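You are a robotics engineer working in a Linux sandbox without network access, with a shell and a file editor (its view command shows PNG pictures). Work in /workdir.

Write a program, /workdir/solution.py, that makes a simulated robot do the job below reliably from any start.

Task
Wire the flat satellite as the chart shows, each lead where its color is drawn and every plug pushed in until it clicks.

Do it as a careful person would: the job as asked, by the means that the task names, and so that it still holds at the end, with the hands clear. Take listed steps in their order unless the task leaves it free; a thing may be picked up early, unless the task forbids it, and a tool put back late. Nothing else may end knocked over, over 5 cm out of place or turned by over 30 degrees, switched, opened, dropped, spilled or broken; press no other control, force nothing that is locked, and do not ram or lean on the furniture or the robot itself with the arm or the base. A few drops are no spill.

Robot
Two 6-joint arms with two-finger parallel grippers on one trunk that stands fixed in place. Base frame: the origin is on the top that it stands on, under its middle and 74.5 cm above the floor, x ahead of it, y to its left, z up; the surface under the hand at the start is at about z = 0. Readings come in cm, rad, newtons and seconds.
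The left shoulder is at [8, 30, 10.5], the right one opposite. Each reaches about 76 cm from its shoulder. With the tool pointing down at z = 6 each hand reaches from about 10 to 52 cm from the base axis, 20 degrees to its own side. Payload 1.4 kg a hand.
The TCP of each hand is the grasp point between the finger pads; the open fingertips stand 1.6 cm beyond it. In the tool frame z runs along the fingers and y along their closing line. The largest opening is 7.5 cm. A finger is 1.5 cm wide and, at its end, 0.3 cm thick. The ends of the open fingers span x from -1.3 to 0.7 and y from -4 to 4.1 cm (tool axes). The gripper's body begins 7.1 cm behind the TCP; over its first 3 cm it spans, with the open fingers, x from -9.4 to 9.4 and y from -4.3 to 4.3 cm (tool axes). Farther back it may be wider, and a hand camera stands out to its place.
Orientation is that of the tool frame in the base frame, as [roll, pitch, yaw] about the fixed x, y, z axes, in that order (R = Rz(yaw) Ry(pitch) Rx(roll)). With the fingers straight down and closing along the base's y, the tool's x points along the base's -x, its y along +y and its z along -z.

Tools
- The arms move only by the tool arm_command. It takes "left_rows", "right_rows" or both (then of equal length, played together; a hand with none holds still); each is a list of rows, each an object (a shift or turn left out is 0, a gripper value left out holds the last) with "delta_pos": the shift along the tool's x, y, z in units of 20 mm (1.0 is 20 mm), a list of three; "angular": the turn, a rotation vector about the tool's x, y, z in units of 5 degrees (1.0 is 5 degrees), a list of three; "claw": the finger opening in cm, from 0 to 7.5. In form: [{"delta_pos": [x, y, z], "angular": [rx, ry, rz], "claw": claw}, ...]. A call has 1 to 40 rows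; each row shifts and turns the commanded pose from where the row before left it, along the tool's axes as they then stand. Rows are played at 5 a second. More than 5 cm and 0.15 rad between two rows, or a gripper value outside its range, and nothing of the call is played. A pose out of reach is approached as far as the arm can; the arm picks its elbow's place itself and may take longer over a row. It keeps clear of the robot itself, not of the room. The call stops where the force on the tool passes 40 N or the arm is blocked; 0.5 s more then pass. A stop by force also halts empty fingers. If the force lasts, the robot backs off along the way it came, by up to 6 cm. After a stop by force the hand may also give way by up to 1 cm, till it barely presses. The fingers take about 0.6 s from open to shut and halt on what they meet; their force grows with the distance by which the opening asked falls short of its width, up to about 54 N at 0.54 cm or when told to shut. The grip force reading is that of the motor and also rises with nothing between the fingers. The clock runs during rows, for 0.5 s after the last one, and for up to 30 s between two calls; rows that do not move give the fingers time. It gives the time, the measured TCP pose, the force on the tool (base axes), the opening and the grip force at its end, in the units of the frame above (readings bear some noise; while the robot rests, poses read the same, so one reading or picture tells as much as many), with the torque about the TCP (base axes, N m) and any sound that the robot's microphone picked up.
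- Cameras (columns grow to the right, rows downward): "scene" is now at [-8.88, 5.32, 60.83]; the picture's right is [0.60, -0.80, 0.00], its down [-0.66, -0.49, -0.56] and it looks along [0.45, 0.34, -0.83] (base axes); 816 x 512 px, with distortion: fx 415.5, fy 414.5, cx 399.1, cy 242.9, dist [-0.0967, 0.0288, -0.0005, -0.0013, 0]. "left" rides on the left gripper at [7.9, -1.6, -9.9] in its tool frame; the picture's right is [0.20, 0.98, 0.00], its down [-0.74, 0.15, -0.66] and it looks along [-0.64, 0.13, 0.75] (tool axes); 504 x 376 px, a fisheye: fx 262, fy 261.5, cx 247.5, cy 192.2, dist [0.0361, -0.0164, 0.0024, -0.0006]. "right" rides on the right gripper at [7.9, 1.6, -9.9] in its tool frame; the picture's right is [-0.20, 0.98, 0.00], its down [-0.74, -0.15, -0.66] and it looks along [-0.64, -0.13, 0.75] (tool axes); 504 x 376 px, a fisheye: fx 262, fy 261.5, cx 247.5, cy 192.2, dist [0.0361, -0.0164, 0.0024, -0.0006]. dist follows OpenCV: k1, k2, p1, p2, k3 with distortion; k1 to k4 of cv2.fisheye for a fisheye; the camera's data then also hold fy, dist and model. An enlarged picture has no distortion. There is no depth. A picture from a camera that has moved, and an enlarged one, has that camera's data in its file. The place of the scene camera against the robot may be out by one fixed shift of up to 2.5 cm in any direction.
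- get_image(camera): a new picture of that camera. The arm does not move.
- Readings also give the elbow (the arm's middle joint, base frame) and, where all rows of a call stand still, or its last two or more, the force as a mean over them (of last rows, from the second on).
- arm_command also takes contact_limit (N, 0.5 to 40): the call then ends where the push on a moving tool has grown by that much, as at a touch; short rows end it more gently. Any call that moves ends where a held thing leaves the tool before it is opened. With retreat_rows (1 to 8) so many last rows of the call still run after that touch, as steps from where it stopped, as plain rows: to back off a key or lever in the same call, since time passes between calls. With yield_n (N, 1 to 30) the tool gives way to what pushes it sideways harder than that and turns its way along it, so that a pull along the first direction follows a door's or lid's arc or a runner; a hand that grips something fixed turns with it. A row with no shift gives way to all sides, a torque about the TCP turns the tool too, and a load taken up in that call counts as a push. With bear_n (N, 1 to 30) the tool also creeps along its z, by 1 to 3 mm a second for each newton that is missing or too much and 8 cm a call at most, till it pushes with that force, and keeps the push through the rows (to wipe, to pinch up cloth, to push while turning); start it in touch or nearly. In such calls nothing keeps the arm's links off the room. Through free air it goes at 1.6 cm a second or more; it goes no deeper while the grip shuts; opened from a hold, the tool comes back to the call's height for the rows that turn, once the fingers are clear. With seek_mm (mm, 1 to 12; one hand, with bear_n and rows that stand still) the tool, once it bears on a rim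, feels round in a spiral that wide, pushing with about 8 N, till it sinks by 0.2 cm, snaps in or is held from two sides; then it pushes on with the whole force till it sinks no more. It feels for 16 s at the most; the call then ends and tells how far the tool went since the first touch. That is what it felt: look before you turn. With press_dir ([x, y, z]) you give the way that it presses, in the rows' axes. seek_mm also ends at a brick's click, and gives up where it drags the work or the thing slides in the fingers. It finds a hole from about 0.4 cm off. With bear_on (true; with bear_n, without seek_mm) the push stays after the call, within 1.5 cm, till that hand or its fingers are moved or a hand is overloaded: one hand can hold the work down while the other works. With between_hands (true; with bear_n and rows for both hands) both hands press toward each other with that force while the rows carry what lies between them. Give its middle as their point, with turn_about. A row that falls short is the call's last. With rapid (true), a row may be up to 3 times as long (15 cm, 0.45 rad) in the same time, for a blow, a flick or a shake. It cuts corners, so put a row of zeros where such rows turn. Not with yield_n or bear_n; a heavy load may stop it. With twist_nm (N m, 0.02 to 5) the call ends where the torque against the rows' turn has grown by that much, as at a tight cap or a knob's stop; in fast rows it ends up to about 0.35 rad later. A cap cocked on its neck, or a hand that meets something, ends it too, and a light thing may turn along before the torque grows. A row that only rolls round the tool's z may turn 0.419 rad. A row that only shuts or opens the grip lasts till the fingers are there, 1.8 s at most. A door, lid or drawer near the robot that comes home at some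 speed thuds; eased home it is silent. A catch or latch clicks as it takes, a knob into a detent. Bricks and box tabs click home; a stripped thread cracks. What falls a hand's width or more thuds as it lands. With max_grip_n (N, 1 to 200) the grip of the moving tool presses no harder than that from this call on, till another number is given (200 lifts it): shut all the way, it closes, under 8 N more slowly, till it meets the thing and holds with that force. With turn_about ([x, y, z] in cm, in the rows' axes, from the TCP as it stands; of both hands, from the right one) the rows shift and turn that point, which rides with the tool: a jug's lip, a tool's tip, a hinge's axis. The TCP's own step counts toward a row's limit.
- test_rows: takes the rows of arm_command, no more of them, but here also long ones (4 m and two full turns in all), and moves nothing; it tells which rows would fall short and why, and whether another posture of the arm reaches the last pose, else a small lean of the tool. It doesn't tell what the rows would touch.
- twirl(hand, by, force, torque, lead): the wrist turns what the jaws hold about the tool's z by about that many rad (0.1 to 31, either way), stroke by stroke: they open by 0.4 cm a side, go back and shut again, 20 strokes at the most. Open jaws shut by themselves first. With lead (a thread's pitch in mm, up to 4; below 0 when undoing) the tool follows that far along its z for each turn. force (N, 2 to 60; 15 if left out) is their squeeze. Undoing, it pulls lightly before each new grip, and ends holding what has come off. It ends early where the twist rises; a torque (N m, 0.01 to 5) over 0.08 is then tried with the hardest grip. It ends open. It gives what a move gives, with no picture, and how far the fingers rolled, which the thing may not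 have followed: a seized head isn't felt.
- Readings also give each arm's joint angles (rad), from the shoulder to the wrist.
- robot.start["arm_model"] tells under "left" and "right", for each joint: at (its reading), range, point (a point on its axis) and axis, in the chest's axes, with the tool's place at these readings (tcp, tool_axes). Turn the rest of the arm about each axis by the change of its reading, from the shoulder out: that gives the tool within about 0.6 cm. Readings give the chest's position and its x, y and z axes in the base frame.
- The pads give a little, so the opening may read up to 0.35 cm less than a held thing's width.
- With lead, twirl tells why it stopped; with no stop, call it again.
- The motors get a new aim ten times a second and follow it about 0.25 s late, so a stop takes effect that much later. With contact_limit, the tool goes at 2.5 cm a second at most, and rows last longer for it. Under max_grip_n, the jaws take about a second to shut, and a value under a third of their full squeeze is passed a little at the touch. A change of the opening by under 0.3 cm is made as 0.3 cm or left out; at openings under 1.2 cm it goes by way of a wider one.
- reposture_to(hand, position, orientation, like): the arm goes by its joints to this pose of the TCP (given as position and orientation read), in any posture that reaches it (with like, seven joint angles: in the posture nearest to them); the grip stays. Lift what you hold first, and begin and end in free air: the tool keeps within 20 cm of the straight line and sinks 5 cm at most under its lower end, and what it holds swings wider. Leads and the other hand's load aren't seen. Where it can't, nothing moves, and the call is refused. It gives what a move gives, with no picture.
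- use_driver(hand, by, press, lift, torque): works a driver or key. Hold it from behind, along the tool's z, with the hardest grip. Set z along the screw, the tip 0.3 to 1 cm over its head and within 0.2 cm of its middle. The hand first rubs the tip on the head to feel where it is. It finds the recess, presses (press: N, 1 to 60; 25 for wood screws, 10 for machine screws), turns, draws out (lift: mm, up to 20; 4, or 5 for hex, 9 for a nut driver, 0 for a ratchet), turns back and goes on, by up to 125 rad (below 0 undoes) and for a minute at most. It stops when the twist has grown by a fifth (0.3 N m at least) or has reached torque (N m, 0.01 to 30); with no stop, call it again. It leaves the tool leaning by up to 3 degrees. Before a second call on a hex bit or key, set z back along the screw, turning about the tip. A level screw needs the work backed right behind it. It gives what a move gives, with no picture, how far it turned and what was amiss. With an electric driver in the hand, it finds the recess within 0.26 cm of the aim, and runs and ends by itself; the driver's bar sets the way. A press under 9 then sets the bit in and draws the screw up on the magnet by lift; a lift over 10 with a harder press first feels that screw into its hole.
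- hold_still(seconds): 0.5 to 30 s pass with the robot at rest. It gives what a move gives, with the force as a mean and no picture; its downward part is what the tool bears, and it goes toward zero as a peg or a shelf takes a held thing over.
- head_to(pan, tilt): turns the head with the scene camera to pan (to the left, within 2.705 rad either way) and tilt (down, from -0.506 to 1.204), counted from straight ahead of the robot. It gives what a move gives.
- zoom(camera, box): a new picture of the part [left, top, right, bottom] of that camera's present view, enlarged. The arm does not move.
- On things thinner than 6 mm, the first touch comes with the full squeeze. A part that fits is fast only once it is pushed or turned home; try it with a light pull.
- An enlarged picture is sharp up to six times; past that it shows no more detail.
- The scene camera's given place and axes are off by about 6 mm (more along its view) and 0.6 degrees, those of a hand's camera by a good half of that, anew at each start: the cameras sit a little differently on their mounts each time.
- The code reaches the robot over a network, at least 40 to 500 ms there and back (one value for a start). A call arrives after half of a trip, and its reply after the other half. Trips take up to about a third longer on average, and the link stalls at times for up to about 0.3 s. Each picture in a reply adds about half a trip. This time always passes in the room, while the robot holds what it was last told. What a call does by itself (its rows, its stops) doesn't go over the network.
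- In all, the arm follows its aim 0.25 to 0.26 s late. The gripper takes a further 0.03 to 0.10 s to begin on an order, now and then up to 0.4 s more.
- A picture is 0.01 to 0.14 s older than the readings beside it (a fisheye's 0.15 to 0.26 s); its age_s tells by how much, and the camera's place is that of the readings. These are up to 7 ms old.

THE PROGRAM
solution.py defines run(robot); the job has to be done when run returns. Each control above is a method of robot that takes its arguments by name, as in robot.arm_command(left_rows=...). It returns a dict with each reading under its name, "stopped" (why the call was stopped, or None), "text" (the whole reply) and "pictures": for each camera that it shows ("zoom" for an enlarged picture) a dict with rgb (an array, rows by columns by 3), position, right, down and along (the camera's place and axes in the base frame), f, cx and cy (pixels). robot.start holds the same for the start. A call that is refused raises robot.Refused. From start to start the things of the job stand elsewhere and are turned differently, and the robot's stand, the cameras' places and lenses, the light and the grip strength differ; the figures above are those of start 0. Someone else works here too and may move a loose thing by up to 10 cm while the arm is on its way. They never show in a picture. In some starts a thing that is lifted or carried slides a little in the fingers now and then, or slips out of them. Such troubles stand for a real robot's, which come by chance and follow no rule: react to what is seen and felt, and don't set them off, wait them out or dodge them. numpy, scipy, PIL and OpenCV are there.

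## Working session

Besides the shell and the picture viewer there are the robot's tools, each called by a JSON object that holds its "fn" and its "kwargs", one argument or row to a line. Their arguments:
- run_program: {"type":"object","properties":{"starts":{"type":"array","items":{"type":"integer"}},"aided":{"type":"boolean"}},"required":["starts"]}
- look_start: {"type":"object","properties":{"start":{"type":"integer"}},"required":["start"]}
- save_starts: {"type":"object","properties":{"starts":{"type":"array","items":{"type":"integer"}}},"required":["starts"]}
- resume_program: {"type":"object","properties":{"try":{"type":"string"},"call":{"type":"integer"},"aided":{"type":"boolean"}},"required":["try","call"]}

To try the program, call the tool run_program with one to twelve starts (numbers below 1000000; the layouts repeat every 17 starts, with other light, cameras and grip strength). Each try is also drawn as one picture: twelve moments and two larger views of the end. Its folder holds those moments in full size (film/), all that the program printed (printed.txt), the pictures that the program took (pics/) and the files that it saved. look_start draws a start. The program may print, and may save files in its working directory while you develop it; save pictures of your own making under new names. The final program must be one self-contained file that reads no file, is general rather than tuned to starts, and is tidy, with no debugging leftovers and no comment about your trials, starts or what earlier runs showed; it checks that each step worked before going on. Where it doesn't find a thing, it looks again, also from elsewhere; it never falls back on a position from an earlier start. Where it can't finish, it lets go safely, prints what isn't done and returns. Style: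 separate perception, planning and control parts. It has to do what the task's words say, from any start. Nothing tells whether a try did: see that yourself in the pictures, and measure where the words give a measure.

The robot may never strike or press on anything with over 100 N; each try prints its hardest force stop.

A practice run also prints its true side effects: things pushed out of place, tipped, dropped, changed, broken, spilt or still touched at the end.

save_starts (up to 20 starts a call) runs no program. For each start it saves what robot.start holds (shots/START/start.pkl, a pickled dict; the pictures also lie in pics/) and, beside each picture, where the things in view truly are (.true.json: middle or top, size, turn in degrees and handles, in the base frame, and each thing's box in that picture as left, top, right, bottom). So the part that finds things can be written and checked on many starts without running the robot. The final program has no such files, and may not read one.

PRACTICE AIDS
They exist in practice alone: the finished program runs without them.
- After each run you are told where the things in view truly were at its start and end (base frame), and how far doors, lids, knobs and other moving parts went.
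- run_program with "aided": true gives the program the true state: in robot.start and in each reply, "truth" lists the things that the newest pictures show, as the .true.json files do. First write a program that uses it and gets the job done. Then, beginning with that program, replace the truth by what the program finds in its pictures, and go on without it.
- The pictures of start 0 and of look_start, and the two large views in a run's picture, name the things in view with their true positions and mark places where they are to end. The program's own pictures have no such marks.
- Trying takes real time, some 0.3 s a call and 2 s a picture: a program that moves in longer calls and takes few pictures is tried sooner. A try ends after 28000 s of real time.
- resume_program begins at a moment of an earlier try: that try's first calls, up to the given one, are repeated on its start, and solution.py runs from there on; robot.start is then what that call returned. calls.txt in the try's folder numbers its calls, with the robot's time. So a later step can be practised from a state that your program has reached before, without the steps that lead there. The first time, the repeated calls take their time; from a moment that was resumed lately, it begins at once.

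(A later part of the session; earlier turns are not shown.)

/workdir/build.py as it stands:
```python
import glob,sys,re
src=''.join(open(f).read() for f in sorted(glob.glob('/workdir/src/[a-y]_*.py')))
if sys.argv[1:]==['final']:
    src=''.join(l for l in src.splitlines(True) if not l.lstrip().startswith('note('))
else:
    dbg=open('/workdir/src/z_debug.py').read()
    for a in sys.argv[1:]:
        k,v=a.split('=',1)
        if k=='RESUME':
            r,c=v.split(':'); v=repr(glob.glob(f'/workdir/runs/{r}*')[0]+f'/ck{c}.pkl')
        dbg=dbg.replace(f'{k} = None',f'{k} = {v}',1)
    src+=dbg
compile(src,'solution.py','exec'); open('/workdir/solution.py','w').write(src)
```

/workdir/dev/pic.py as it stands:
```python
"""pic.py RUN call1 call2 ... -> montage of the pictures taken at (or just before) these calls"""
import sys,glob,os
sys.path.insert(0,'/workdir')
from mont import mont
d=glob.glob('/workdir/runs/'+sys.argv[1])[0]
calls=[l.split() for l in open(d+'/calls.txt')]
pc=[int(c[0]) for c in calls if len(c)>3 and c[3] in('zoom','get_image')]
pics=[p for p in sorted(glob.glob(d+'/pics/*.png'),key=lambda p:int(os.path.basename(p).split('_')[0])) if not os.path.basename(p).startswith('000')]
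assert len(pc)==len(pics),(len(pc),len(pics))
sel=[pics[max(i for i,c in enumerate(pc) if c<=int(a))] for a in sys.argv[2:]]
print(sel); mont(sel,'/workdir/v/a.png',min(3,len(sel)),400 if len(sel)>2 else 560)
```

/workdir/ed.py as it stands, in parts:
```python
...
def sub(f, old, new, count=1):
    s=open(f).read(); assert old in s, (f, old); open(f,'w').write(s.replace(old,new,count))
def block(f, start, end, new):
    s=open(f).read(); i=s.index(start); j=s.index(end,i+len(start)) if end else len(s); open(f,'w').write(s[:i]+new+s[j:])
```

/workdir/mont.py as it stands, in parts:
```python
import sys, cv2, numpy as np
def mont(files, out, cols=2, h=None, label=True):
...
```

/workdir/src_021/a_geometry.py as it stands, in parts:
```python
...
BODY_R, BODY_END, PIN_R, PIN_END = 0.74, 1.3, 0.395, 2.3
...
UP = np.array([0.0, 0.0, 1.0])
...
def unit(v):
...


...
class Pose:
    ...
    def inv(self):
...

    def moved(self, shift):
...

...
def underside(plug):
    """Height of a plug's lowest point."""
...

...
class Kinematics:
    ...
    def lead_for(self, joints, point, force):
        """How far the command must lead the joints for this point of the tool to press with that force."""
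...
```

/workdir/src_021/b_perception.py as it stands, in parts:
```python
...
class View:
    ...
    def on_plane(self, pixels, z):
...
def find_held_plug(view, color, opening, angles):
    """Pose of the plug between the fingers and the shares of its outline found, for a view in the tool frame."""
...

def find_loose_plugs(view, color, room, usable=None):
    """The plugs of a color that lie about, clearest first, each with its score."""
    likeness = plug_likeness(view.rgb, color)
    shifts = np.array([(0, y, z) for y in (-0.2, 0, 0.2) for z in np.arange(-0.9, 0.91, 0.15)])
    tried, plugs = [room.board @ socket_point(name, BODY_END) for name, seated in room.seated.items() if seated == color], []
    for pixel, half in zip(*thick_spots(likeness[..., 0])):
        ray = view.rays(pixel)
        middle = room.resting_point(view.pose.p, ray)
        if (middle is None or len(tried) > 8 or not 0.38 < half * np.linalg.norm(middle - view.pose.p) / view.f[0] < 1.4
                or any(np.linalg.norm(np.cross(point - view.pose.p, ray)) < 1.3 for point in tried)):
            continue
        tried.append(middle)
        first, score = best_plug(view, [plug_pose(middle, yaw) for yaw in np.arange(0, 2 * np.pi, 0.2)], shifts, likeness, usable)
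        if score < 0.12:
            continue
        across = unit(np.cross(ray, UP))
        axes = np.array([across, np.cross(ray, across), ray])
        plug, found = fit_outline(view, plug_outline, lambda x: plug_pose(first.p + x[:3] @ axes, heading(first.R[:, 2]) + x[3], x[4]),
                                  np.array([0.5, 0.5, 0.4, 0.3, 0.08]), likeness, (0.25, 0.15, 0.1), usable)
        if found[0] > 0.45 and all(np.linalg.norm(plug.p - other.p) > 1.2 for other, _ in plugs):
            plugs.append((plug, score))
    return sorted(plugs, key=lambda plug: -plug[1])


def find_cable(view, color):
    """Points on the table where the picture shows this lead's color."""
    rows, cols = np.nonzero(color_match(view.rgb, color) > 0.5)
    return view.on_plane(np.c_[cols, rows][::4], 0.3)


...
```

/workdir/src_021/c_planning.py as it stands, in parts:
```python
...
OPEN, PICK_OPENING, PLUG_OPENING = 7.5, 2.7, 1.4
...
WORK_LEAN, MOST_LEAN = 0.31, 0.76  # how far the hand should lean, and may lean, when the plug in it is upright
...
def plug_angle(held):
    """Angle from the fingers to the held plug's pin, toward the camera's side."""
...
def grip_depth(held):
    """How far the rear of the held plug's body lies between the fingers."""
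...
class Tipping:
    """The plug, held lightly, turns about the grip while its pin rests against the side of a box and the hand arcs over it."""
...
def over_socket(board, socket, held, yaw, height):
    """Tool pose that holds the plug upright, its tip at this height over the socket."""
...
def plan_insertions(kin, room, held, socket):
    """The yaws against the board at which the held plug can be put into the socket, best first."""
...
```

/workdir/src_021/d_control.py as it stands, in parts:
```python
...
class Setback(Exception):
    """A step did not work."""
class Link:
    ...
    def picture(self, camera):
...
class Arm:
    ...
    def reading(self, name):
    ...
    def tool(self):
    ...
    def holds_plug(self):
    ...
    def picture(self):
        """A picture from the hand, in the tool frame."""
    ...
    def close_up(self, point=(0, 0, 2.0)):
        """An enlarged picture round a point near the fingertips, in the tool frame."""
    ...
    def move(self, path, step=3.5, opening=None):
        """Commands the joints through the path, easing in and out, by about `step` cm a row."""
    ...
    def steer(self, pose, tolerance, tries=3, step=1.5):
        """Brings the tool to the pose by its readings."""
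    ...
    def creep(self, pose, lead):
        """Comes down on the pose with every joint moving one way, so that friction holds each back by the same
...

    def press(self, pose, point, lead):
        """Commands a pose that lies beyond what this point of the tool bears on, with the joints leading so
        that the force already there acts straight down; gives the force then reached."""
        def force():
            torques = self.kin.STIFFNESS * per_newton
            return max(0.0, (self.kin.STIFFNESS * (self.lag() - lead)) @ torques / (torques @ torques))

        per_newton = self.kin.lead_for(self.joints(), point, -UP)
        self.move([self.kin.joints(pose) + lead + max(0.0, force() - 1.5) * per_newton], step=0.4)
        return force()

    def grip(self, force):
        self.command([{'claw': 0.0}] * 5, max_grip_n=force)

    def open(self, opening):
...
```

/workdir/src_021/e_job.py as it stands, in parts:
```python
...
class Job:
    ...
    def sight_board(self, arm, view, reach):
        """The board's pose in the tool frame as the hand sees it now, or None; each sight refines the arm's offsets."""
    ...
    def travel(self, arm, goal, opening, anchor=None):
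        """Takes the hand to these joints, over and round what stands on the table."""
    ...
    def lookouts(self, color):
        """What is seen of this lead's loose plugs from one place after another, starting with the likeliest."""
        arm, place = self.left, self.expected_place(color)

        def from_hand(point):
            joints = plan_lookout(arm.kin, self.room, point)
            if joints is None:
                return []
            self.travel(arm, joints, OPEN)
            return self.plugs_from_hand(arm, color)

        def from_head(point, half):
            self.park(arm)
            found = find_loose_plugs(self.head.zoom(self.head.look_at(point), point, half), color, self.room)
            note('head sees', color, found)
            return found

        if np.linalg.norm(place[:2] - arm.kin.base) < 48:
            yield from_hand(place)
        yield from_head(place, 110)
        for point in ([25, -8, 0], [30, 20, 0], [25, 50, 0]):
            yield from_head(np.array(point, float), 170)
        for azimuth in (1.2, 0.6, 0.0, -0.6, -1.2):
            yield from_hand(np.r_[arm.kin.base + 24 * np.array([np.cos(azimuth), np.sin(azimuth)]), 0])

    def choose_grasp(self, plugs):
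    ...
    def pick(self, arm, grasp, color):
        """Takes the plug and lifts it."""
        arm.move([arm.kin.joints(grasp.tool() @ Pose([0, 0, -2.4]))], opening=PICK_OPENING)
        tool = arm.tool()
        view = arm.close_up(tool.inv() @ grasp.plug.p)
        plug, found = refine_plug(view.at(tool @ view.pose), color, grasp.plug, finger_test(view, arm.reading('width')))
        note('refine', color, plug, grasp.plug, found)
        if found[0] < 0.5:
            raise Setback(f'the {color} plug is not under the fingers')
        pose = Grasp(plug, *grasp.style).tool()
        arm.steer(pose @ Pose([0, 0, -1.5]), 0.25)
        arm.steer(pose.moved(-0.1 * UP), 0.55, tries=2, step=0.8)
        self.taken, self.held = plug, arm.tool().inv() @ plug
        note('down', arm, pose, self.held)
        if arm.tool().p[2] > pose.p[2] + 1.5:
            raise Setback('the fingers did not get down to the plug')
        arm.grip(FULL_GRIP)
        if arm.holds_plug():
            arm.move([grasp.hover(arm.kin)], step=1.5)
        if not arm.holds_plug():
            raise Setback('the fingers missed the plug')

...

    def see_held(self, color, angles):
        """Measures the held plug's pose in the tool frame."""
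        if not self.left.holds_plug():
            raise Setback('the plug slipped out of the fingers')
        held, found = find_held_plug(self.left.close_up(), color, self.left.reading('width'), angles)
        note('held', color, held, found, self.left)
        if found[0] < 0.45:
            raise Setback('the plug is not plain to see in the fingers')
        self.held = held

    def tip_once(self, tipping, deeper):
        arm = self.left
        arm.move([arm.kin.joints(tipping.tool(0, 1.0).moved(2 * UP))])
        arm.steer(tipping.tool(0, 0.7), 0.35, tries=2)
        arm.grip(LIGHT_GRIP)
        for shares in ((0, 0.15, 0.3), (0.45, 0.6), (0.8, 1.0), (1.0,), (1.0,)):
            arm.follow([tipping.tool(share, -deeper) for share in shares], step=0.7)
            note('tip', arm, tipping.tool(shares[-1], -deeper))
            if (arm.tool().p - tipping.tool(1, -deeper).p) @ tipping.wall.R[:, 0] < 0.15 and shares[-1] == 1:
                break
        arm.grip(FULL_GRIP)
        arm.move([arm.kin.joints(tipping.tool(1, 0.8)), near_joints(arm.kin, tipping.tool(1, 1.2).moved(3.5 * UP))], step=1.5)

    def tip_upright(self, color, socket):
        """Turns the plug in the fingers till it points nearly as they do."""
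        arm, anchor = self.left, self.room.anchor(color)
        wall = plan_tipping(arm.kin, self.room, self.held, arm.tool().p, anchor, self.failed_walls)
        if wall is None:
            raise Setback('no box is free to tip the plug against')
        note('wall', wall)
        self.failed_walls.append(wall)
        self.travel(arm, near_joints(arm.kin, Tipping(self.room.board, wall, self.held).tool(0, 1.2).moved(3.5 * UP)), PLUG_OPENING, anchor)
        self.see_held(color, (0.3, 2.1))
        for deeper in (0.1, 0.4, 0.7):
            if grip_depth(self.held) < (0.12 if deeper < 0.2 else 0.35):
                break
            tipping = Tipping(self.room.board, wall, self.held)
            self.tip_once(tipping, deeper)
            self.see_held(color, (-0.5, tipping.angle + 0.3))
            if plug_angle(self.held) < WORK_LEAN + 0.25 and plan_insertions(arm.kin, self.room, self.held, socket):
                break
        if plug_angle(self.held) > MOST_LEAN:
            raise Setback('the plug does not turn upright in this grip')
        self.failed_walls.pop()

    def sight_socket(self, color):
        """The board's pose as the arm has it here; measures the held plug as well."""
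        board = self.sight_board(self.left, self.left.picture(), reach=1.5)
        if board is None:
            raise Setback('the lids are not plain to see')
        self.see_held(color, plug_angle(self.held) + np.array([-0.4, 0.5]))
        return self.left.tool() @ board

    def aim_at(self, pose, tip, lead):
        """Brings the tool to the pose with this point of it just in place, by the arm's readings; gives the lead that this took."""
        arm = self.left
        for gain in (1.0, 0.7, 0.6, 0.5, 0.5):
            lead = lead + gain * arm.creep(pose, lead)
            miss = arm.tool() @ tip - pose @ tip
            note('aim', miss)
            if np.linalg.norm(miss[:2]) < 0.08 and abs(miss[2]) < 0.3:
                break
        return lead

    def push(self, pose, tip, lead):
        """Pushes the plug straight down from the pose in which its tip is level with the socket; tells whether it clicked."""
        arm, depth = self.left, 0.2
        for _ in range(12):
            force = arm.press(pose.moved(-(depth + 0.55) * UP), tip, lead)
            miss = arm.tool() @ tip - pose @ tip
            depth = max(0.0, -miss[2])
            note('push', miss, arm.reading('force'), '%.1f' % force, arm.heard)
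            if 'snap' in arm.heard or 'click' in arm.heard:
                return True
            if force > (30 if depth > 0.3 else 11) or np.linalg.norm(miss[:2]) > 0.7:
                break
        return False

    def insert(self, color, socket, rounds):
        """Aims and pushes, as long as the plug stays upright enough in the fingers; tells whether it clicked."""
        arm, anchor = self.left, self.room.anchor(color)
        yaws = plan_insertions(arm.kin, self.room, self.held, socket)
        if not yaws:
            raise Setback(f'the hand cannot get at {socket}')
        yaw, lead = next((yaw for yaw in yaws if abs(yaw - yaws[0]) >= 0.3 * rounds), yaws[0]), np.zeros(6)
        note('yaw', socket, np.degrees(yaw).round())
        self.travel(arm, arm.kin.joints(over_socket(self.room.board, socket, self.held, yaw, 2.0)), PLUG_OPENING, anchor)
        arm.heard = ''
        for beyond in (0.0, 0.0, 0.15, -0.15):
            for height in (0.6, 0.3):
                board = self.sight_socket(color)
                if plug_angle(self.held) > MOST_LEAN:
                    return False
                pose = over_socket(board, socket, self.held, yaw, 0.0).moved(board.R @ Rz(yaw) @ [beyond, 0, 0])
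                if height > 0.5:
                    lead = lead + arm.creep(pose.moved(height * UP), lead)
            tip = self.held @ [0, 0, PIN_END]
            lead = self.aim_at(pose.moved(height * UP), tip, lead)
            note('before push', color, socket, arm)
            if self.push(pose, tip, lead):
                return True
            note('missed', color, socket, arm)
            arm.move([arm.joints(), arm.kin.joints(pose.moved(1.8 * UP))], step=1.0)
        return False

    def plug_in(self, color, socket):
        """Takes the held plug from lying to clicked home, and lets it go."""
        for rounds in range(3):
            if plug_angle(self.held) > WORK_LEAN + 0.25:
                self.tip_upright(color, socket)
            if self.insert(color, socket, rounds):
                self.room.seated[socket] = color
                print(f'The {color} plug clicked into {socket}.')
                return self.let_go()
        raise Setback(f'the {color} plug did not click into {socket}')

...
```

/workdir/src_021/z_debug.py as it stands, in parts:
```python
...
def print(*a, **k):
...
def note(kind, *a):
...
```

View /workdir/v/a.png

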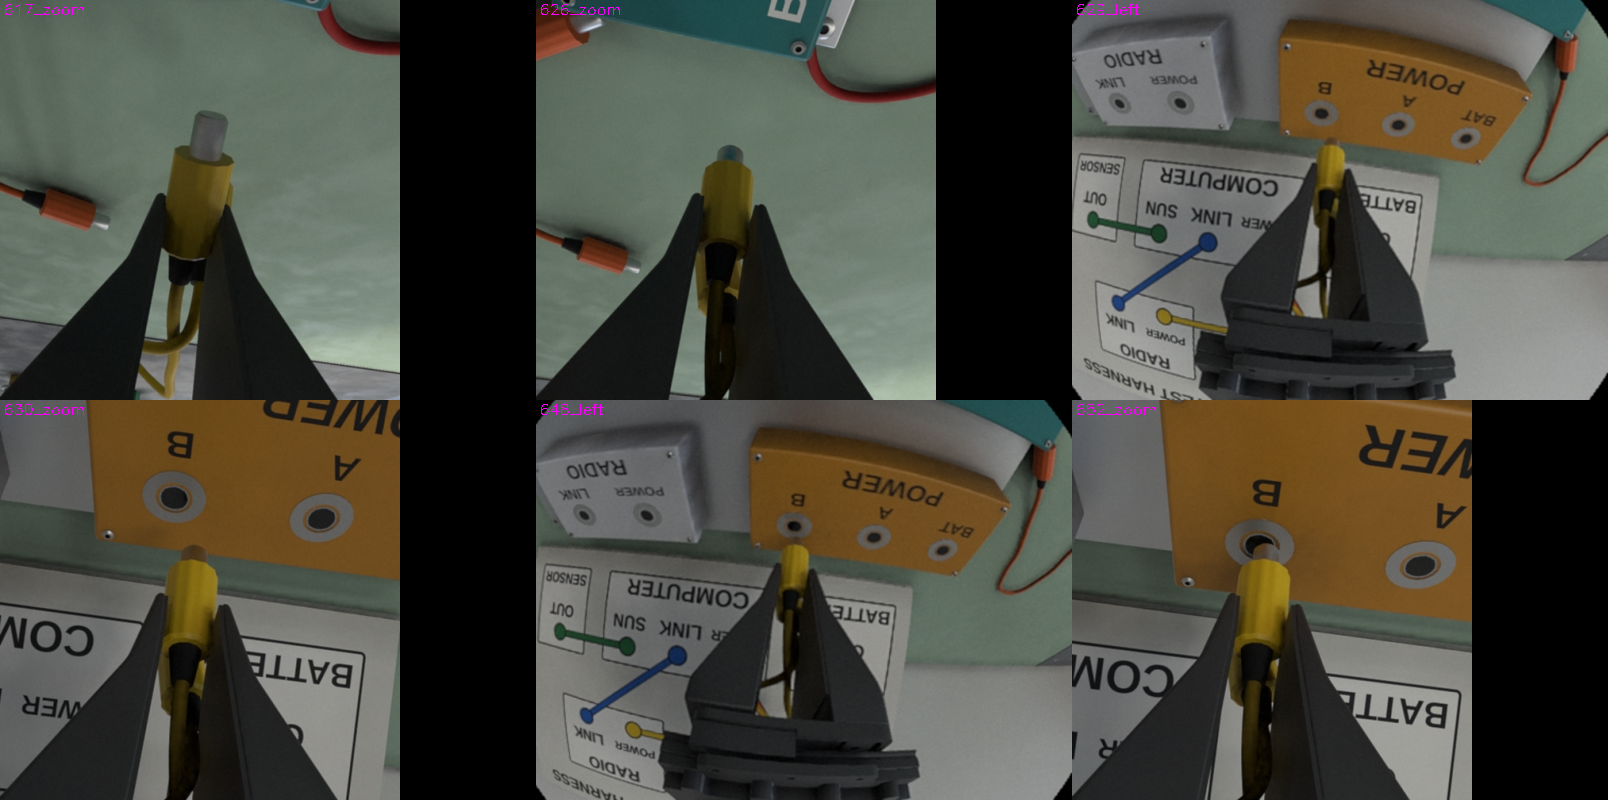

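```bash
cd /workdir; sed -n 529,542p runs/021_start1/log.txt | cut -c1-260; python3 dev/pic.py 021_start1 556 558 560; echo; grep -v "  push \| aim " runs/021_start4/log.txt | sed -n '38,100p' | cut -c1-230
```

```text
724s #546 missed  TRUE [44.8, 24.8, 5.9] yaw -72 tilt 0
With the yellow lead: the yellow plug did not click into POWER B.
727s #549 lay [27.7  48.41  4.01]
737s #554 ========= yellow ['POWER B', 'RADIO POWER'] real 1957
739s #556 sight 45 [-0.04  0.08 -0.11] [-0.3   0.13  0.09]
739s #556 hand sees yellow [34.63 43.09  0.72] yaw -63 s0.49 TRUE [32.9, 43.5, 0.8] yaw -65 tilt 90; [30.27 46.44  0.55] yaw -178 s0.41 TRUE [28.3, 46.7, 0.9] yaw -15 tilt 83; 
739s #556 grasp left (True, -0.2, 0, 0, 0) [34.63 43.09  0.72]
744s #558 sight 0
744s #558 hand sees yellow [34.92 43.09  0.55] yaw -65 s0.57 TRUE [32.9, 43.5, 0.8] yaw -65 tilt 90; [30.42 46.37  0.68] yaw -180 s0.54 TRUE [28.3, 46.7, 0.9] yaw -15 tilt 83; 
745s #560 refine [34.95 43.07  0.65] d [ 0.03 -0.03  0.1 ] yaw -65 rise 6 [1.   0.13 1.  ]  TRUE [32.9, 43.5, 0.8] yaw -65 tilt 90
748s #562 down err [0.04 0.07 0.25] held [0.83 0.06 1.23] th 84 F [0.1, 1.6, 5.4]
752s #564 wall (-3.0, 18.2, 1.5707963267948966)
755s #566 held [ 0.77 -0.04  1.42] th 83.2 [0.83 0.5  0.64] w 1.36 at [32.52 40.98  6.85] tilt 57 TRUE [30.5, 41.2, 7.1] yaw -48 tilt 53
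761s #570  tip err [-0.06  0.58 -0.42] lag [ 0.9 -0.3 -0.3  0.9 -1.8  0.8] w 1.44
['/workdir/runs/021_start1/pics/607_left.png', '/workdir/runs/021_start1/pics/609_left.png', '/workdir/runs/021_start1/pics/611_zoom.png']

85s #55 grasp left (True, -0.1, 0, 0, 0) [23.67 43.18  1.03]
90s #57 sight 34 [-0.21  0.   -0.08] [ 0.47  0.73 -0.26]
90s #57 offsets [ 0.14 -0.31  0.67  3.19  0.68  0.83] [16.94 19.64  3.6 ]
90s #57 hand sees yellow [23.32 42.75  1.66] yaw 138 s0.49 TRUE [25.0, 42.5, 1.8] yaw -255 tilt 66; 
92s #59 refine [23.44 42.73  1.82] d [ 0.12 -0.02  0.16] yaw 136 rise -22 [1.   0.31 0.98]  TRUE [25.0, 42.5, 1.8] yaw -255 tilt 66
96s #62 down err [0.17 0.1  0.2 ] held [ 0.77 -0.21  1.46] th 63 F [-1.1, -1.5, 4.7]
99s #64 wall (-3.0, 18.2, 1.5707963267948966)
105s #66 held [ 1.04 -0.02  1.6 ] th 60.7 [1.   0.45 1.  ] w 1.34 at [13.97 40.57  7.18] tilt 43 TRUE [15.5, 40.4, 7.2] yaw -137 tilt 45
111s #70  tip err [ 0.05  0.59 -0.18] lag [ 0.4 -0.4 -0.4  1.9 -0.1  0.6] w 1.42
112s #71  tip err [ 0.07  0.69 -0.  ] lag [ 0.1 -0.1 -0.7  3.3 -1.9  0.1] w 1.42
114s #72  tip err [-0.07  0.69  0.18] lag [ 0.8 -0.1 -0.5  4.2 -3.1  0.6] w 1.42
115s #73  tip err [-0.01  0.36  0.19] lag [ 0.7 -0.  -0.1  4.5 -4.1  0.9] w 1.42
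116s #74  tip err [0.01 0.19 0.2 ] lag [ 0.3  0.   0.2  4.5 -4.8  0.8] w 1.42
120s #77 held [ 0.58 -0.    1.96] th 30.3 [0.98 0.59 1.  ] w 1.34 at [13.92 39.68  7.75] tilt 13 TRUE [15.4, 39.4, 7.8] yaw -145 tilt 14
120s #77 yaw RADIO POWER -20.0
125s #79 sight 35 [ 0.05 -0.09  0.07] [-0.72  0.12  0.02]
125s #79 offsets [ 0.09 -0.29  0.69  3.22  0.73  0.76] [16.95 19.66  3.6 ]
125s #80 held [0.55 0.07 2.19] th 37.9 [0.73 0.45 0.75] w 1.34 at [28.63 15.5   8.06] tilt 8 TRUE [29.8, 15.4, 8.2] yaw -255 tilt 1
129s #82 sight 30 [ 0.1  -0.06  0.07] [-0.64  0.09  0.13]
129s #82 offsets [ 0.06 -0.26  0.7   3.23  0.76  0.7 ] [16.96 19.67  3.6 ]
129s #83 held [0.54 0.1  1.99] th 31.4 [0.97 0.56 1.  ] w 1.34 at [28.42 15.42  6.79] tilt 6 TRUE [29.7, 15.3, 6.8] yaw -254 tilt 7
139s #87 before push  TRUE [30.0, 15.3, 6.3] yaw -255 tilt 0
The yellow plug clicked into RADIO POWER.
163s #100 ========= blue ['RADIO LINK', 'COMPUTER LINK'] real 365
166s #102 sight 12 [ 0.17 -0.13  0.61] [-1.07  0.7  -0.11]
166s #102 hand sees blue [  3.16 -14.52   1.15] yaw -168 s0.53 TRUE [4.7, -13.8, 0.8] yaw -168 tilt 90; [  2.3  -10.34   1.07] yaw -168 s0.52 TRUE [3.8, -9.7, 0.8] yaw -168 tilt 90; 
166s #102 grasp left (True, -0.2, 0, 0, 0) [  3.16 -14.52   1.15]
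   #103 ["left hand out of reach, approached as far as the arm can: row 19 (row 19: the arm would meet the robot's body; short by 0.7 cm and 0.0 rad)"]
172s #104 sight 20 [-0.02 -0.27  0.98] [-1.5   0.26  0.26]
172s #104 offsets [ 0.16 -0.18  0.67  3.35  0.87  0.82] [16.92 19.64  3.6 ]
172s #104 hand sees blue [  3.28 -13.85   1.14] yaw -168 s0.57 TRUE [4.7, -13.8, 0.8] yaw -168 tilt 90; [ 2.35 -9.72  1.14] yaw -167 s0.55 TRUE [3.8, -9.7, 0.8] yaw -168 tilt 90; 
   #105 ["left hand out of reach, approached as far as the arm can: row 1 (row 1: the arm would meet the robot's body; short by 1.4 cm and 0.0 rad)"]
With the blue lead: the left arm fell short.
175s #106 ========= blue ['RADIO LINK', 'COMPUTER LINK'] real 381
179s #108 sight 11 [0.18 0.04 0.55] [-1.15  0.3   0.01]
179s #108 hand sees blue [  2.37 -10.13   1.19] yaw -168 s0.53 TRUE [3.8, -9.7, 0.8] yaw -168 tilt 90; [  3.24 -14.33   1.26] yaw -168 s0.51 TRUE [4.7, -13.8, 0.8] yaw -168 tilt 90; 
179s #108 grasp left (True, -0.2, 0, 0, 0) [  2.37 -10.13   1.19]
185s #110 sight 16 [-0.18 -0.43  1.01] [-1.29  0.27  0.26]
185s #110 hand sees blue [ 2.38 -9.75  1.24] yaw -168 s0.58 TRUE [3.8, -9.7, 0.8] yaw -168 tilt 90; [  3.34 -13.93   1.13] yaw -168 s0.56 TRUE [4.7, -13.8, 0.8] yaw -168 tilt 90; 
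187s #112 refine [ 2.14 -9.7   1.36] d [-0.25  0.04  0.13] yaw -168 rise 2 [1.   0.2  0.97]  TRUE [3.8, -9.7, 0.8] yaw -168 tilt 90
190s #114 down err [0.12 0.22 0.36] held [ 0.9  -0.2   1.45] th 81 F [1.6, 0.4, 6.0]
194s #116 wall (-3.0, -17.0, -1.5707963267948966)
199s #118 held [1.23 0.07 1.24] th 82.7 [0.99 0.53 0.88] w 1.34 at [13.92 -0.34  6.73] tilt 60 TRUE [15.2, -0.5, 6.4] yaw 86 tilt 58
204s #122  tip err [ 0.09 -0.48 -0.35] lag [-0.2 -0.8 -1.2  2.8  0.4 -0.2] w 1.42
206s #123  tip err [ 0.12 -0.76  0.49] lag [ 0.1 -0.5 -0.7  4.   1.3 -0. ] w 1.42
208s #124  tip err [ 0.01 -0.08  0.51] lag [ 0.   0.1 -0.3  3.5  1.2 -0. ] w 1.46
211s #127 held [0.69 0.03 1.82] th 25.0 [1.  0.4 1. ] w 1.34 at [13.76  0.95  7.6 ] tilt 8 TRUE [15.2, 0.8, 7.1] yaw 79 tilt 10
211s #127 yaw RADIO LINK -5.0
216s #129 sight 24 [0.19 0.15 0.12] [-0.47  0.03  0.43]
216s #129 offsets [ 0.16 -0.06  0.61  3.36  0.91  0.8 ] [16.96 19.66  3.6 ]
216s #130 held [0.56 0.05 1.9 ] th 25.7 [1.   0.32 0.94] w 1.34 at [28.42  9.84  7.84] tilt 1 TRUE [29.7, 9.5, 7.8] yaw -197 tilt 2
218s #132 sight 22 [-0.01 -0.02  0.03] [-0.34  0.09  0.1 ]
218s #133 held [0.57 0.06 1.91] th 25.6 [1.   0.45 0.97] w 1.34 at [28.65 10.04  6.48] tilt 0 TRUE [30.1, 9.9, 6.4] yaw -196 tilt 1
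226s #136 before push  TRUE [29.9, 9.7, 6.1] yaw -196 tilt 1
The blue plug clicked into RADIO LINK.
247s #151 ========= blue ['COMPUTER LINK'] real 554
251s #153 sight 39 [0.19 0.05 0.33] [-0.71  0.6  -0.25]
251s #153 offsets [0.19 0.1  0.54 3.35 1.   0.91] [17.01 19.65  3.6 ]
251s #153 hand sees blue [15.89 -8.    0.54] yaw -144 s0.41 TRUE [17.0, -7.5, 0.7] yaw 34 tilt 90; 
251s #153 grasp left (True, -0.2, 0, 0, 0) [15.89 -8.    0.54]
256s #155 sight 30 [-0.17 -0.04  0.29] [-0.52 -0.09  0.17]
256s #155 offsets [0.12 0.24 0.47 3.39 1.03 0.9 ] [17.02 19.66  3.6 ]
256s #155 hand sees blue [15.62 -7.44  0.99] yaw -145 s0.53 TRUE [17.0, -7.5, 0.7] yaw 34 tilt 90; 
```

View /workdir/v/a.png

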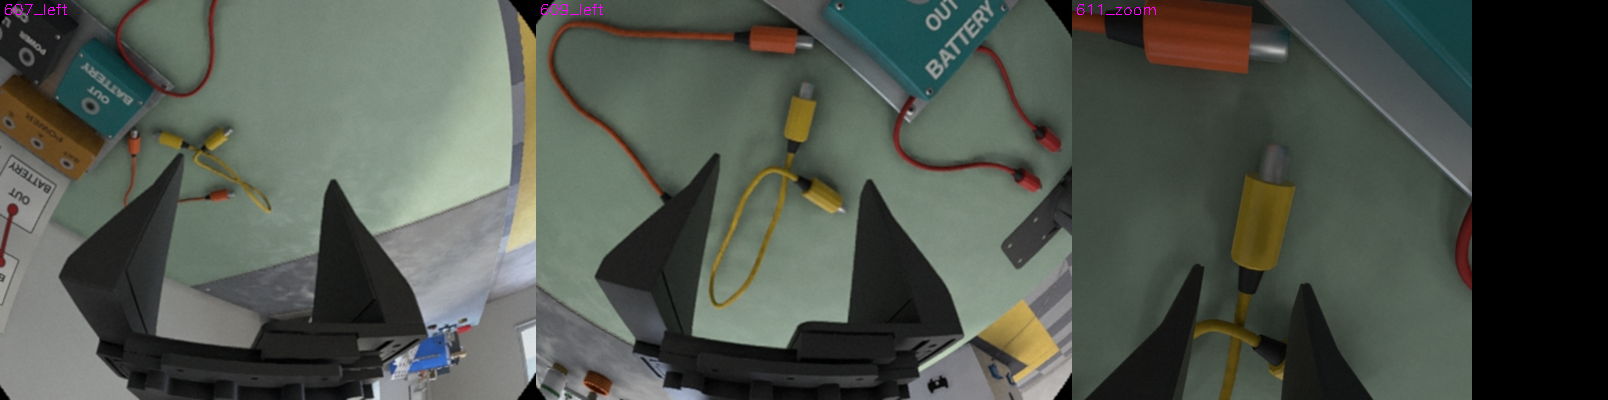

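```bash
cd /workdir; grep -v "  push \| aim " runs/021_start4/log.txt | sed -n '101,115p' | cut -c1-230; echo; grep -B7 "not plain" runs/021_start9/log.txt | cut -c1-230; echo; grep -v "  push \| aim " runs/021_start2/log.txt | sed -n '10,45p' | cut -c1-250; echo;  grep -B9 "not turn" runs/021_start10/log.txt | cut -c1-230
```

```text
258s #157 refine [15.41 -7.52  0.99] d [-0.2  -0.08 -0.  ] yaw -146 rise 4 [1.   0.23 0.81]  TRUE [17.0, -7.5, 0.7] yaw 34 tilt 90
262s #160 down err [ 0.41 -0.92  0.88] held [0.44 1.07 1.8 ] th 82 F [2.4, -0.3, 8.1]
266s #162 wall (-3.0, -17.0, -1.5707963267948966)
272s #164 held [1.05 0.04 1.6 ] th 95.7 [1.  0.5 0.5] w 1.34 at [13.19  0.11  6.85] tilt 71 TRUE [14.5, 0.1, 6.6] yaw -102 tilt 70
With the blue lead: the plug does not turn upright in this grip.
Traceback (most recent call last):
  File "solution.py", line 1593, in wire
    self.connect(color)
    ~~~~~~~~~~~~^^^^^^^
  File "solution.py", line 1547, in connect
    return self.plug_in(color, min(sockets, key=lambda name: np.linalg.norm(self.room.board @ socket_point(name) - grasp.plug.p)))
           ~~~~~~~~~~~~^^^^^^^^^^^^^^^^^^^^^^^^^^^^^^^^^^^^^^^^^^^^^^^^^^^^^^^^^^^^^^^^^^^^^^^^^^^^^^^^^^^^^^^^^^^^^^^^^^^^^^^^^^^
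  File "solution.py", line 1506, in plug_in
    self.tip_upright(color, socket)
    ~~~~~~~~~~~~~~~~^^^^^^^^^^^^^^^

757s #496  push [ 0.33 -0.16 -0.18] F [-0.8, 0.8, 8.1] 5.4 
759s #497  push [ 0.33 -0.15 -0.18] F [1.7, 1.9, 9.6] 5.7 
759s #497 missed  TRUE [35.2, 9.5, 5.9] yaw -213 tilt 2
761s #499 sight 16 [-0.05 -0.09  0.07] [-0.13 -0.1  -0.04]
761s #500 held [ 0.25 -0.03  2.07] th 26.9 [0.79 0.28 1.  ] w 1.36 at [35.77  9.64  7.21] tilt 0 TRUE [34.7, 9.7, 7.2] yaw -214 tilt 0
764s #502 sight 17 [-0.05 -0.12  0.01] [0.16 0.   0.04]
764s #503 held [-0.19  0.04  3.34] th 56.0 [0.41 0.54 0.43] w 1.36 at [36.67  9.12  5.58] tilt 29 TRUE [34.8, 9.8, 6.6] yaw -214 tilt 0
With the blue lead: the plug is not plain to see in the fingers.

24s #14 offsets [-0.02 -0.27 -0.2  -1.35  0.63  0.2 ] [34.18 19.57  3.6 ]
24s #14 ========= yellow ['POWER B', 'RADIO POWER'] real 36
30s #16 sight 55 [-0.14  0.14 -0.07] [0.39 0.31 0.19]
30s #16 offsets [ 0.01 -0.4  -0.11 -1.27  0.49  0.22] [34.07 19.57  3.6 ]
30s #16 hand sees yellow [[39.4, 71.2, 0.8], [42.0, 68.0, 0.8]]
35s #20 head sees yellow [[39.4, 71.2, 0.8], [42.0, 68.0, 0.8]]
38s #23 head sees yellow [[39.4, 71.2, 0.8], [42.0, 68.0, 0.8]]
40s #26 head sees yellow [[39.4, 71.2, 0.8], [42.0, 68.0, 0.8]]
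43s #29 head sees yellow [[39.4, 71.2, 0.8], [42.0, 68.0, 0.8]]
46s #31 sight 9 [-0.04 -0.08 -0.15] [ 0.73  0.26 -0.07]
46s #31 hand sees yellow [[39.4, 71.2, 0.8]]
49s #33 sight 60 [-0.06 -0.01 -0.06] [ 0.14  0.51 -0.13]
49s #33 offsets [-0.01 -0.39 -0.15 -1.28  0.41  0.25] [34.08 19.55  3.6 ]
49s #33 hand sees yellow [[39.4, 71.2, 0.8], [42.0, 68.0, 0.8]]
52s #35 sight 77 [ 0.02 -0.01 -0.05] [-0.    0.23 -0.02]
52s #35 offsets [-0.01 -0.38 -0.18 -1.29  0.4   0.25] [34.1  19.55  3.6 ]
52s #35 hand sees yellow [[39.4, 71.2, 0.8], [42.0, 68.0, 0.8]]
56s #37 sight 72 [-0.03 -0.03  0.04] [-0.28  0.28 -0.09]
56s #37 offsets [ 0.02 -0.43 -0.12 -1.31  0.47  0.28] [34.08 19.55  3.6 ]
56s #37 hand sees yellow [[39.4, 71.2, 0.8], [42.0, 68.0, 0.8]]
59s #39 sight 50 [-0.01 -0.07  0.08] [-0.48  0.44 -0.07]
59s #39 offsets [ 0.08 -0.47 -0.07 -1.29  0.55  0.35] [34.06 19.54  3.6 ]
59s #39 hand sees yellow [[39.4, 71.2, 0.8]]
With the yellow lead: no yellow plug was found where it can be taken.
59s #39 ========= yellow ['POWER B', 'RADIO POWER'] real 90
64s #41 sight 51 [-0.05  0.09 -0.06] [0.3  0.28 0.21]
64s #41 hand sees yellow [[39.4, 71.2, 0.8], [42.0, 68.0, 0.8]]
69s #45 head sees yellow [[39.4, 71.2, 0.8], [42.0, 68.0, 0.8]]
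72s #48 head sees yellow [[39.4, 71.2, 0.8], [42.0, 68.0, 0.8]]
74s #51 head sees yellow [[39.4, 71.2, 0.8], [42.0, 68.0, 0.8]]
77s #54 head sees yellow [[39.4, 71.2, 0.8], [42.0, 68.0, 0.8]]
80s #56 sight 9 [-0.01 -0.1  -0.18] [ 1.08  0.13 -0.2 ]
80s #56 hand sees yellow [[39.4, 71.2, 0.8]]
83s #58 sight 59 [-0.01  0.06 -0.07] [ 0.28  0.37 -0.04]
83s #58 hand sees yellow [39.97 72.13  0.75] yaw -37 s0.14 TRUE [39.4, 71.2, 0.8] yaw -141 tilt 90; 
83s #58 grasp left (True, -0.2, 0, -0.18, 0) [39.97 72.13  0.75]

874s #590 hand sees yellow [20.18 53.02  0.81] yaw 154 s0.42 TRUE [20.8, 53.0, 0.8] yaw -30 tilt 90; [36.74 53.81  0.43] yaw -96 s0.29 TRUE [36.9, 54.2, 0.8] yaw -253 tilt 90; 
874s #590 grasp left (True, -0.2, 0, 0, 0) [20.18 53.02  0.81]
879s #592 sight 27 [-0.18  0.06  0.14] [ 0.42  0.42 -0.28]
879s #592 offsets [-0.17 -0.09  0.01  1.97 -2.16 -0.94] [32.64 19.04  3.6 ]
879s #592 hand sees yellow [20.03 52.73  0.9 ] yaw 150 s0.57 TRUE [20.8, 53.0, 0.8] yaw -30 tilt 90; [36.38 53.8   0.6 ] yaw -72 s0.30 TRUE [36.9, 54.2, 0.8] yaw -253 tilt 90; 
881s #594 refine [19.98 52.78  1.2 ] d [-0.06  0.06  0.3 ] yaw 150 rise 8 [1.   0.11 0.91]  TRUE [20.8, 53.0, 0.8] yaw -30 tilt 90
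886s #597 down err [0.08 0.17 0.42] held [ 0.74 -0.2   1.34] th 87 F [0.3, -0.4, 1.6]
889s #599 wall (-3.0, 18.2, 1.5707963267948966)
895s #601 held [ 0.69 -0.06  1.65] th 84.8 [1.   0.62 0.8 ] w 1.34 at [29.98 40.65  6.61] tilt 56 TRUE [30.6, 40.9, 6.8] yaw 23 tilt 52
With the yellow lead: the plug does not turn upright in this grip.
```

```bash
cd /workdir; python3 dev/pic.py 021_start2 16 20 29 31 58 ; python3 - <<'E'
import glob,re,numpy as np
q={}
for f in glob.glob('/workdir/runs/0[12][71]_*/log.txt'):
    col=None
    for l in open(f):
        if '=====' in l: col=l.split()[3]
        m=re.search(r' held \[.*?\] th (-?[\d.]+) \[(.*?)\]',l)
        if m and float(m[1])<45: q.setdefault(col,[]).append(float(m[2].split()[0]))
for c,v in q.items(): print(c,len(v),np.percentile(v,[0,2,5,10,25,50]))
E
```

```text
['/workdir/runs/021_start2/pics/020_left.png', '/workdir/runs/021_start2/pics/025_zoom.png', '/workdir/runs/021_start2/pics/034_zoom.png', '/workdir/runs/021_start2/pics/036_left.png', '/workdir/runs/021_start2/pics/067_left.png']
yellow 480 [0.53   0.8658 0.9295 0.95   0.98   1.    ]
blue 123 [0.65   0.6976 0.731  0.762  0.87   1.    ]
```

View /workdir/v/a.png

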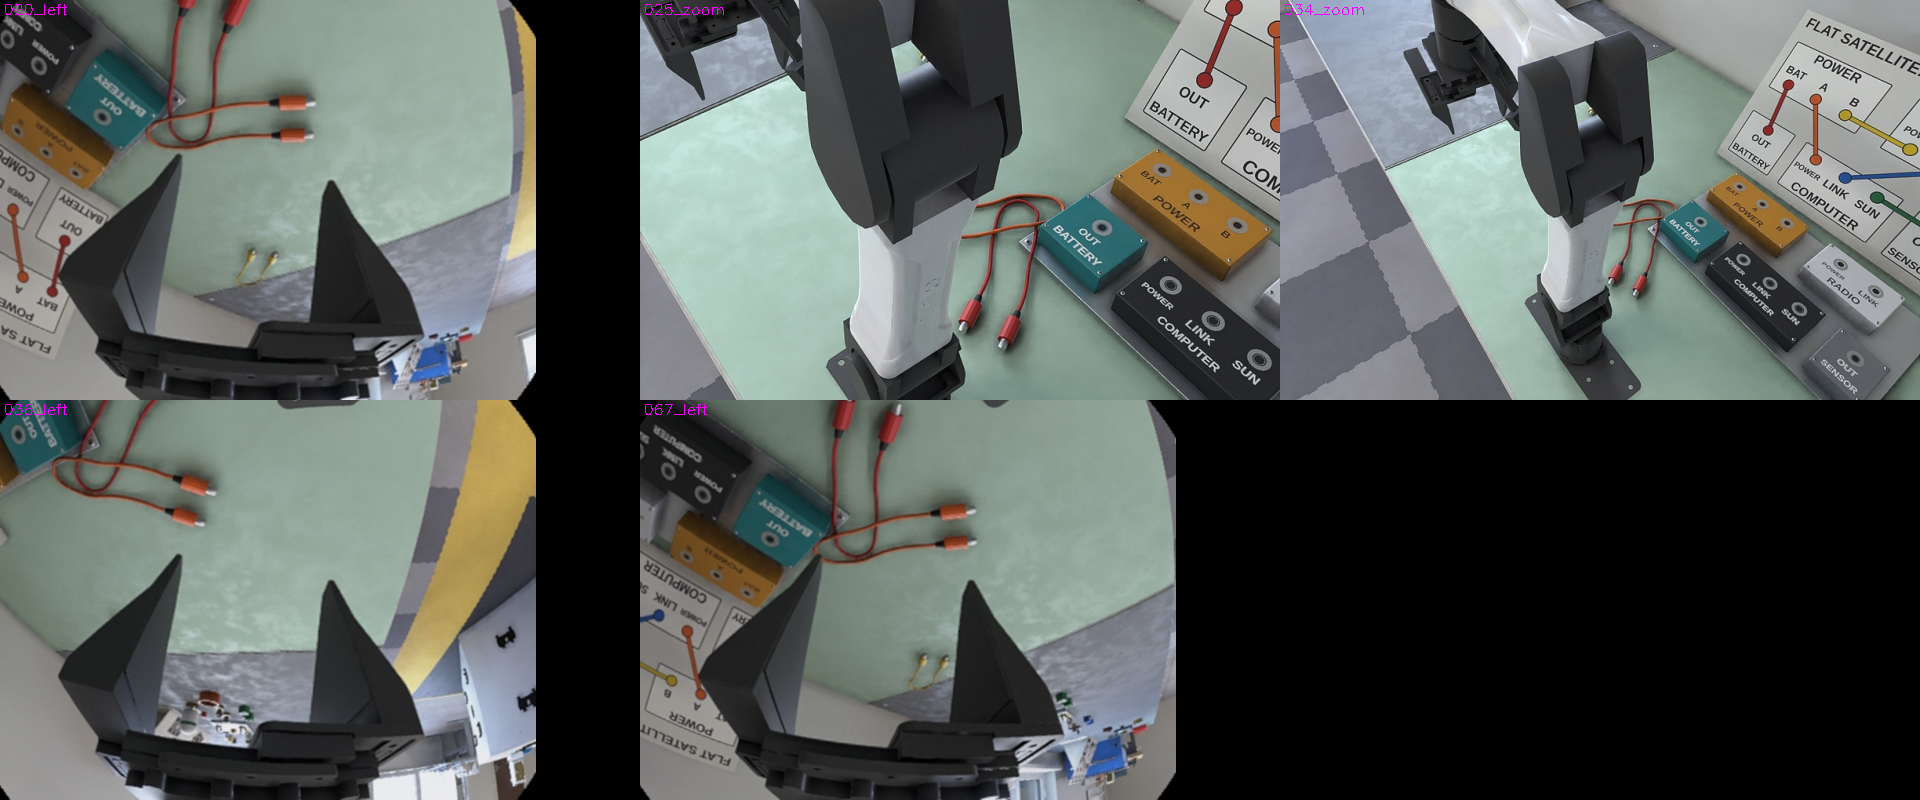

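```bash
cd /workdir; cat ed.py; cat > /tmp/e1.py <<'E'
import sys; sys.path.insert(0,'/workdir')
from ed import *
sub(B,"    return view.on_plane(np.c_[cols, rows][::4], 0.3)\n","    return view.on_plane(np.c_[cols, rows][::4], 0.3) if len(rows) else np.empty((0, 3))\n")
block(D,"    def press(self","    def grip(self",'''    def press(self, pose, point, lead, force):
        """Commands the pose with the joints leading so that this point of the tool bears straight down with that force."""
        joints = self.kin.joints(pose)
        self.move([joints + lead + self.kin.lead_for(joints, point, -force * UP)], step=0.25 if force < 3 else 0.6)

''')
sub(Eb:=E,'''        for azimuth in (1.2, 0.6, 0.0, -0.6, -1.2):
            yield from_hand(np.r_[arm.kin.base + 24 * np.array([np.cos(azimuth), np.sin(azimuth)]), 0])
''','''        sweep = [np.r_[arm.kin.base + out * np.array([np.cos(azimuth), np.sin(azimuth)]), 0]
                 for out, azimuths in ((24, (1.2, 0.6, 0.0, -0.6, -1.2)), (46, (1.4, 0.85, -0.85, -1.4))) for azimuth in azimuths]
        for point in sorted(sweep, key=lambda point: np.linalg.norm(point - place)):
            yield from_hand(point)
''')
sub(E,"        arm.steer(pose.moved(-0.1 * UP), 0.55, tries=2, step=0.8)\n","        arm.steer(pose.moved(-0.5 * UP), 0.9, tries=2, step=0.8)\n")
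block(E,"    def see_held(self","    def tip_once(",'''    def see_held(self, color, angles, least=0.45):
        """Measures the held plug's pose in the tool frame; tells whether enough of its outline was found for that."""
        if not self.left.holds_plug():
            raise Setback('the plug slipped out of the fingers')
        held, found = find_held_plug(self.left.close_up(), color, self.left.reading('width'), angles)
        note('held', color, held, found, self.left)
        if found[0] > least:
            self.held = held
        return found[0] > least

''')
sub(E,'''        self.see_held(color, (0.3, 2.1))
        for deeper in (0.1, 0.4, 0.7):
            if grip_depth(self.held) < (0.12 if deeper < 0.2 else 0.35):
                break
            tipping = Tipping(self.room.board, wall, self.held)
            self.tip_once(tipping, deeper)
            self.see_held(color, (-0.5, tipping.angle + 0.3))
            if plug_angle(self.held) < WORK_LEAN + 0.25 and plan_insertions(arm.kin, self.room, self.held, socket):
                break
''','''        seen = self.see_held(color, (0.3, 2.1))
        for deeper in (0.1, 0.4, 0.7):
            if not seen or grip_depth(self.held) < (0.12 if deeper < 0.2 else 0.35):
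                break
            tipping = Tipping(self.room.board, wall, self.held)
            self.tip_once(tipping, deeper)
            seen = self.see_held(color, (-0.5, tipping.angle + 0.3))
            if plug_angle(self.held) < WORK_LEAN + 0.25 and plan_insertions(arm.kin, self.room, self.held, socket):
                break
        if not seen:
            raise Setback('the plug is not plain to see in the fingers')
''')
block(E,"    def sight_socket(self","    def aim_at(",'''    def sight_socket(self):
        """The board's pose as the arm has it here."""
        board = self.sight_board(self.left, self.left.picture(), reach=1.5)
        if board is None:
            raise Setback('the lids are not plain to see')
        return self.left.tool() @ board

    def check_held(self, color, least):
        return self.see_held(color, plug_angle(self.held) + np.array([-0.4, 0.6]), least)

    def feel_held(self, color):
        """Measures the held plug while its tip rests on a lid, which tells its distance better than the picture alone."""
        board = self.left.tool().inv() @ self.sight_socket()
        if self.check_held(color, 0.45):
            self.held = resting_on(board, self.held, self.left.camera.pose.p - self.left.mount)
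            note('felt', self.held.p)

''')
block(E,"    def push(self","    def plug_in(",'''    def push(self, pose, tip, lead):
        """Pushes the plug down from the pose in which its tip is level with the socket, the harder as long as it
        goes in; tells whether it clicked."""
        arm, depth = self.left, 0.1
        for force in (0, 2, 5, 8, 12, 16, 20, 24, 28, 32):
            arm.press(pose.moved(-depth * UP), tip, lead, force)
            miss = arm.tool() @ tip - pose @ tip
            depth = max(0.1, -miss[2])
            note('push', miss, arm.reading('force'), '%.1f' % force, arm.heard)
            if 'snap' in arm.heard or 'click' in arm.heard:
                return True
            if force >= 8 and depth < 0.28 + 0.012 * force or np.linalg.norm(miss[:2]) > 0.7:
                break
        arm.press(pose.moved(-min(depth, 0.4) * UP), tip, lead, 1.0)
        return False

    def insert(self, color, socket, rounds):
        """Aims and pushes, as long as the plug stays upright enough in the fingers; tells whether it clicked."""
        arm, anchor = self.left, self.room.anchor(color)
        yaws = plan_insertions(arm.kin, self.room, self.held, socket)
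        if not yaws:
            raise Setback(f'the hand cannot get at {socket}')
        yaw, lead = next((yaw for yaw in yaws if abs(yaw - yaws[0]) >= 0.3 * rounds), yaws[0]), np.zeros(6)
        note('yaw', socket, np.degrees(yaw).round())
        self.travel(arm, arm.kin.joints(over_socket(self.room.board, socket, self.held, yaw, 2.0)), PLUG_OPENING, anchor)
        board, arm.heard = self.sight_socket(), ''
        self.check_held(color, 0.8)
        for tries in range(4):
            if plug_angle(self.held) > MOST_LEAN:
                break
            lead = lead + arm.creep(over_socket(board, socket, self.held, yaw, 0.7), lead)
            board = self.sight_socket()
            if not tries:
                self.check_held(color, 0.8)
            pose, tip = over_socket(board, socket, self.held, yaw, 0.0), self.held @ [0, 0, PIN_END]
            lead = self.aim_at(pose.moved(0.35 * UP), tip, lead)
            note('before push', color, socket, arm)
            if self.push(pose, tip, lead):
                return True
            self.feel_held(color)
            note('missed', color, socket, arm)
            arm.move([arm.joints(), arm.kin.joints(pose.moved(1.8 * UP))], step=1.0)
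        return False

''')
sub(B,"def find_loose_plugs(",'''def resting_on(board, plug, eye):
    """The plug moved along the line of sight till it touches the lids."""
    ray = unit(plug.p - eye)
    return plug.moved(np.clip(-underside(board.inv() @ plug) / (ray @ board.R[:, 2]), -0.7, 0.7) * ray)


def find_loose_plugs(''')
E
python3 /tmp/e1.py; python3 build.py MAX_REAL=3000; grep -n "def press" -A5 src/d_control.py
```

```text
A='/workdir/src/a_geometry.py'; B='/workdir/src/b_perception.py'; C='/workdir/src/c_planning.py'; D='/workdir/src/d_control.py'; E='/workdir/src/e_job.py'; Z='/workdir/src/z_debug.py'
def sub(f, old, new, count=1):
    s=open(f).read(); assert old in s, (f, old); open(f,'w').write(s.replace(old,new,count))
def block(f, start, end, new):
    s=open(f).read(); i=s.index(start); j=s.index(end,i+len(start)) if end else len(s); open(f,'w').write(s[:i]+new+s[j:])
168:    def press(self, pose, point, lead, force):
169-        """Commands the pose with the joints leading so that this point of the tool bears straight down with that force."""
170-        joints = self.kin.joints(pose)
171-        self.move([joints + lead + self.kin.lead_for(joints, point, -force * UP)], step=0.25 if force < 3 else 0.6)
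172-
173-    def grip(self, force):
```

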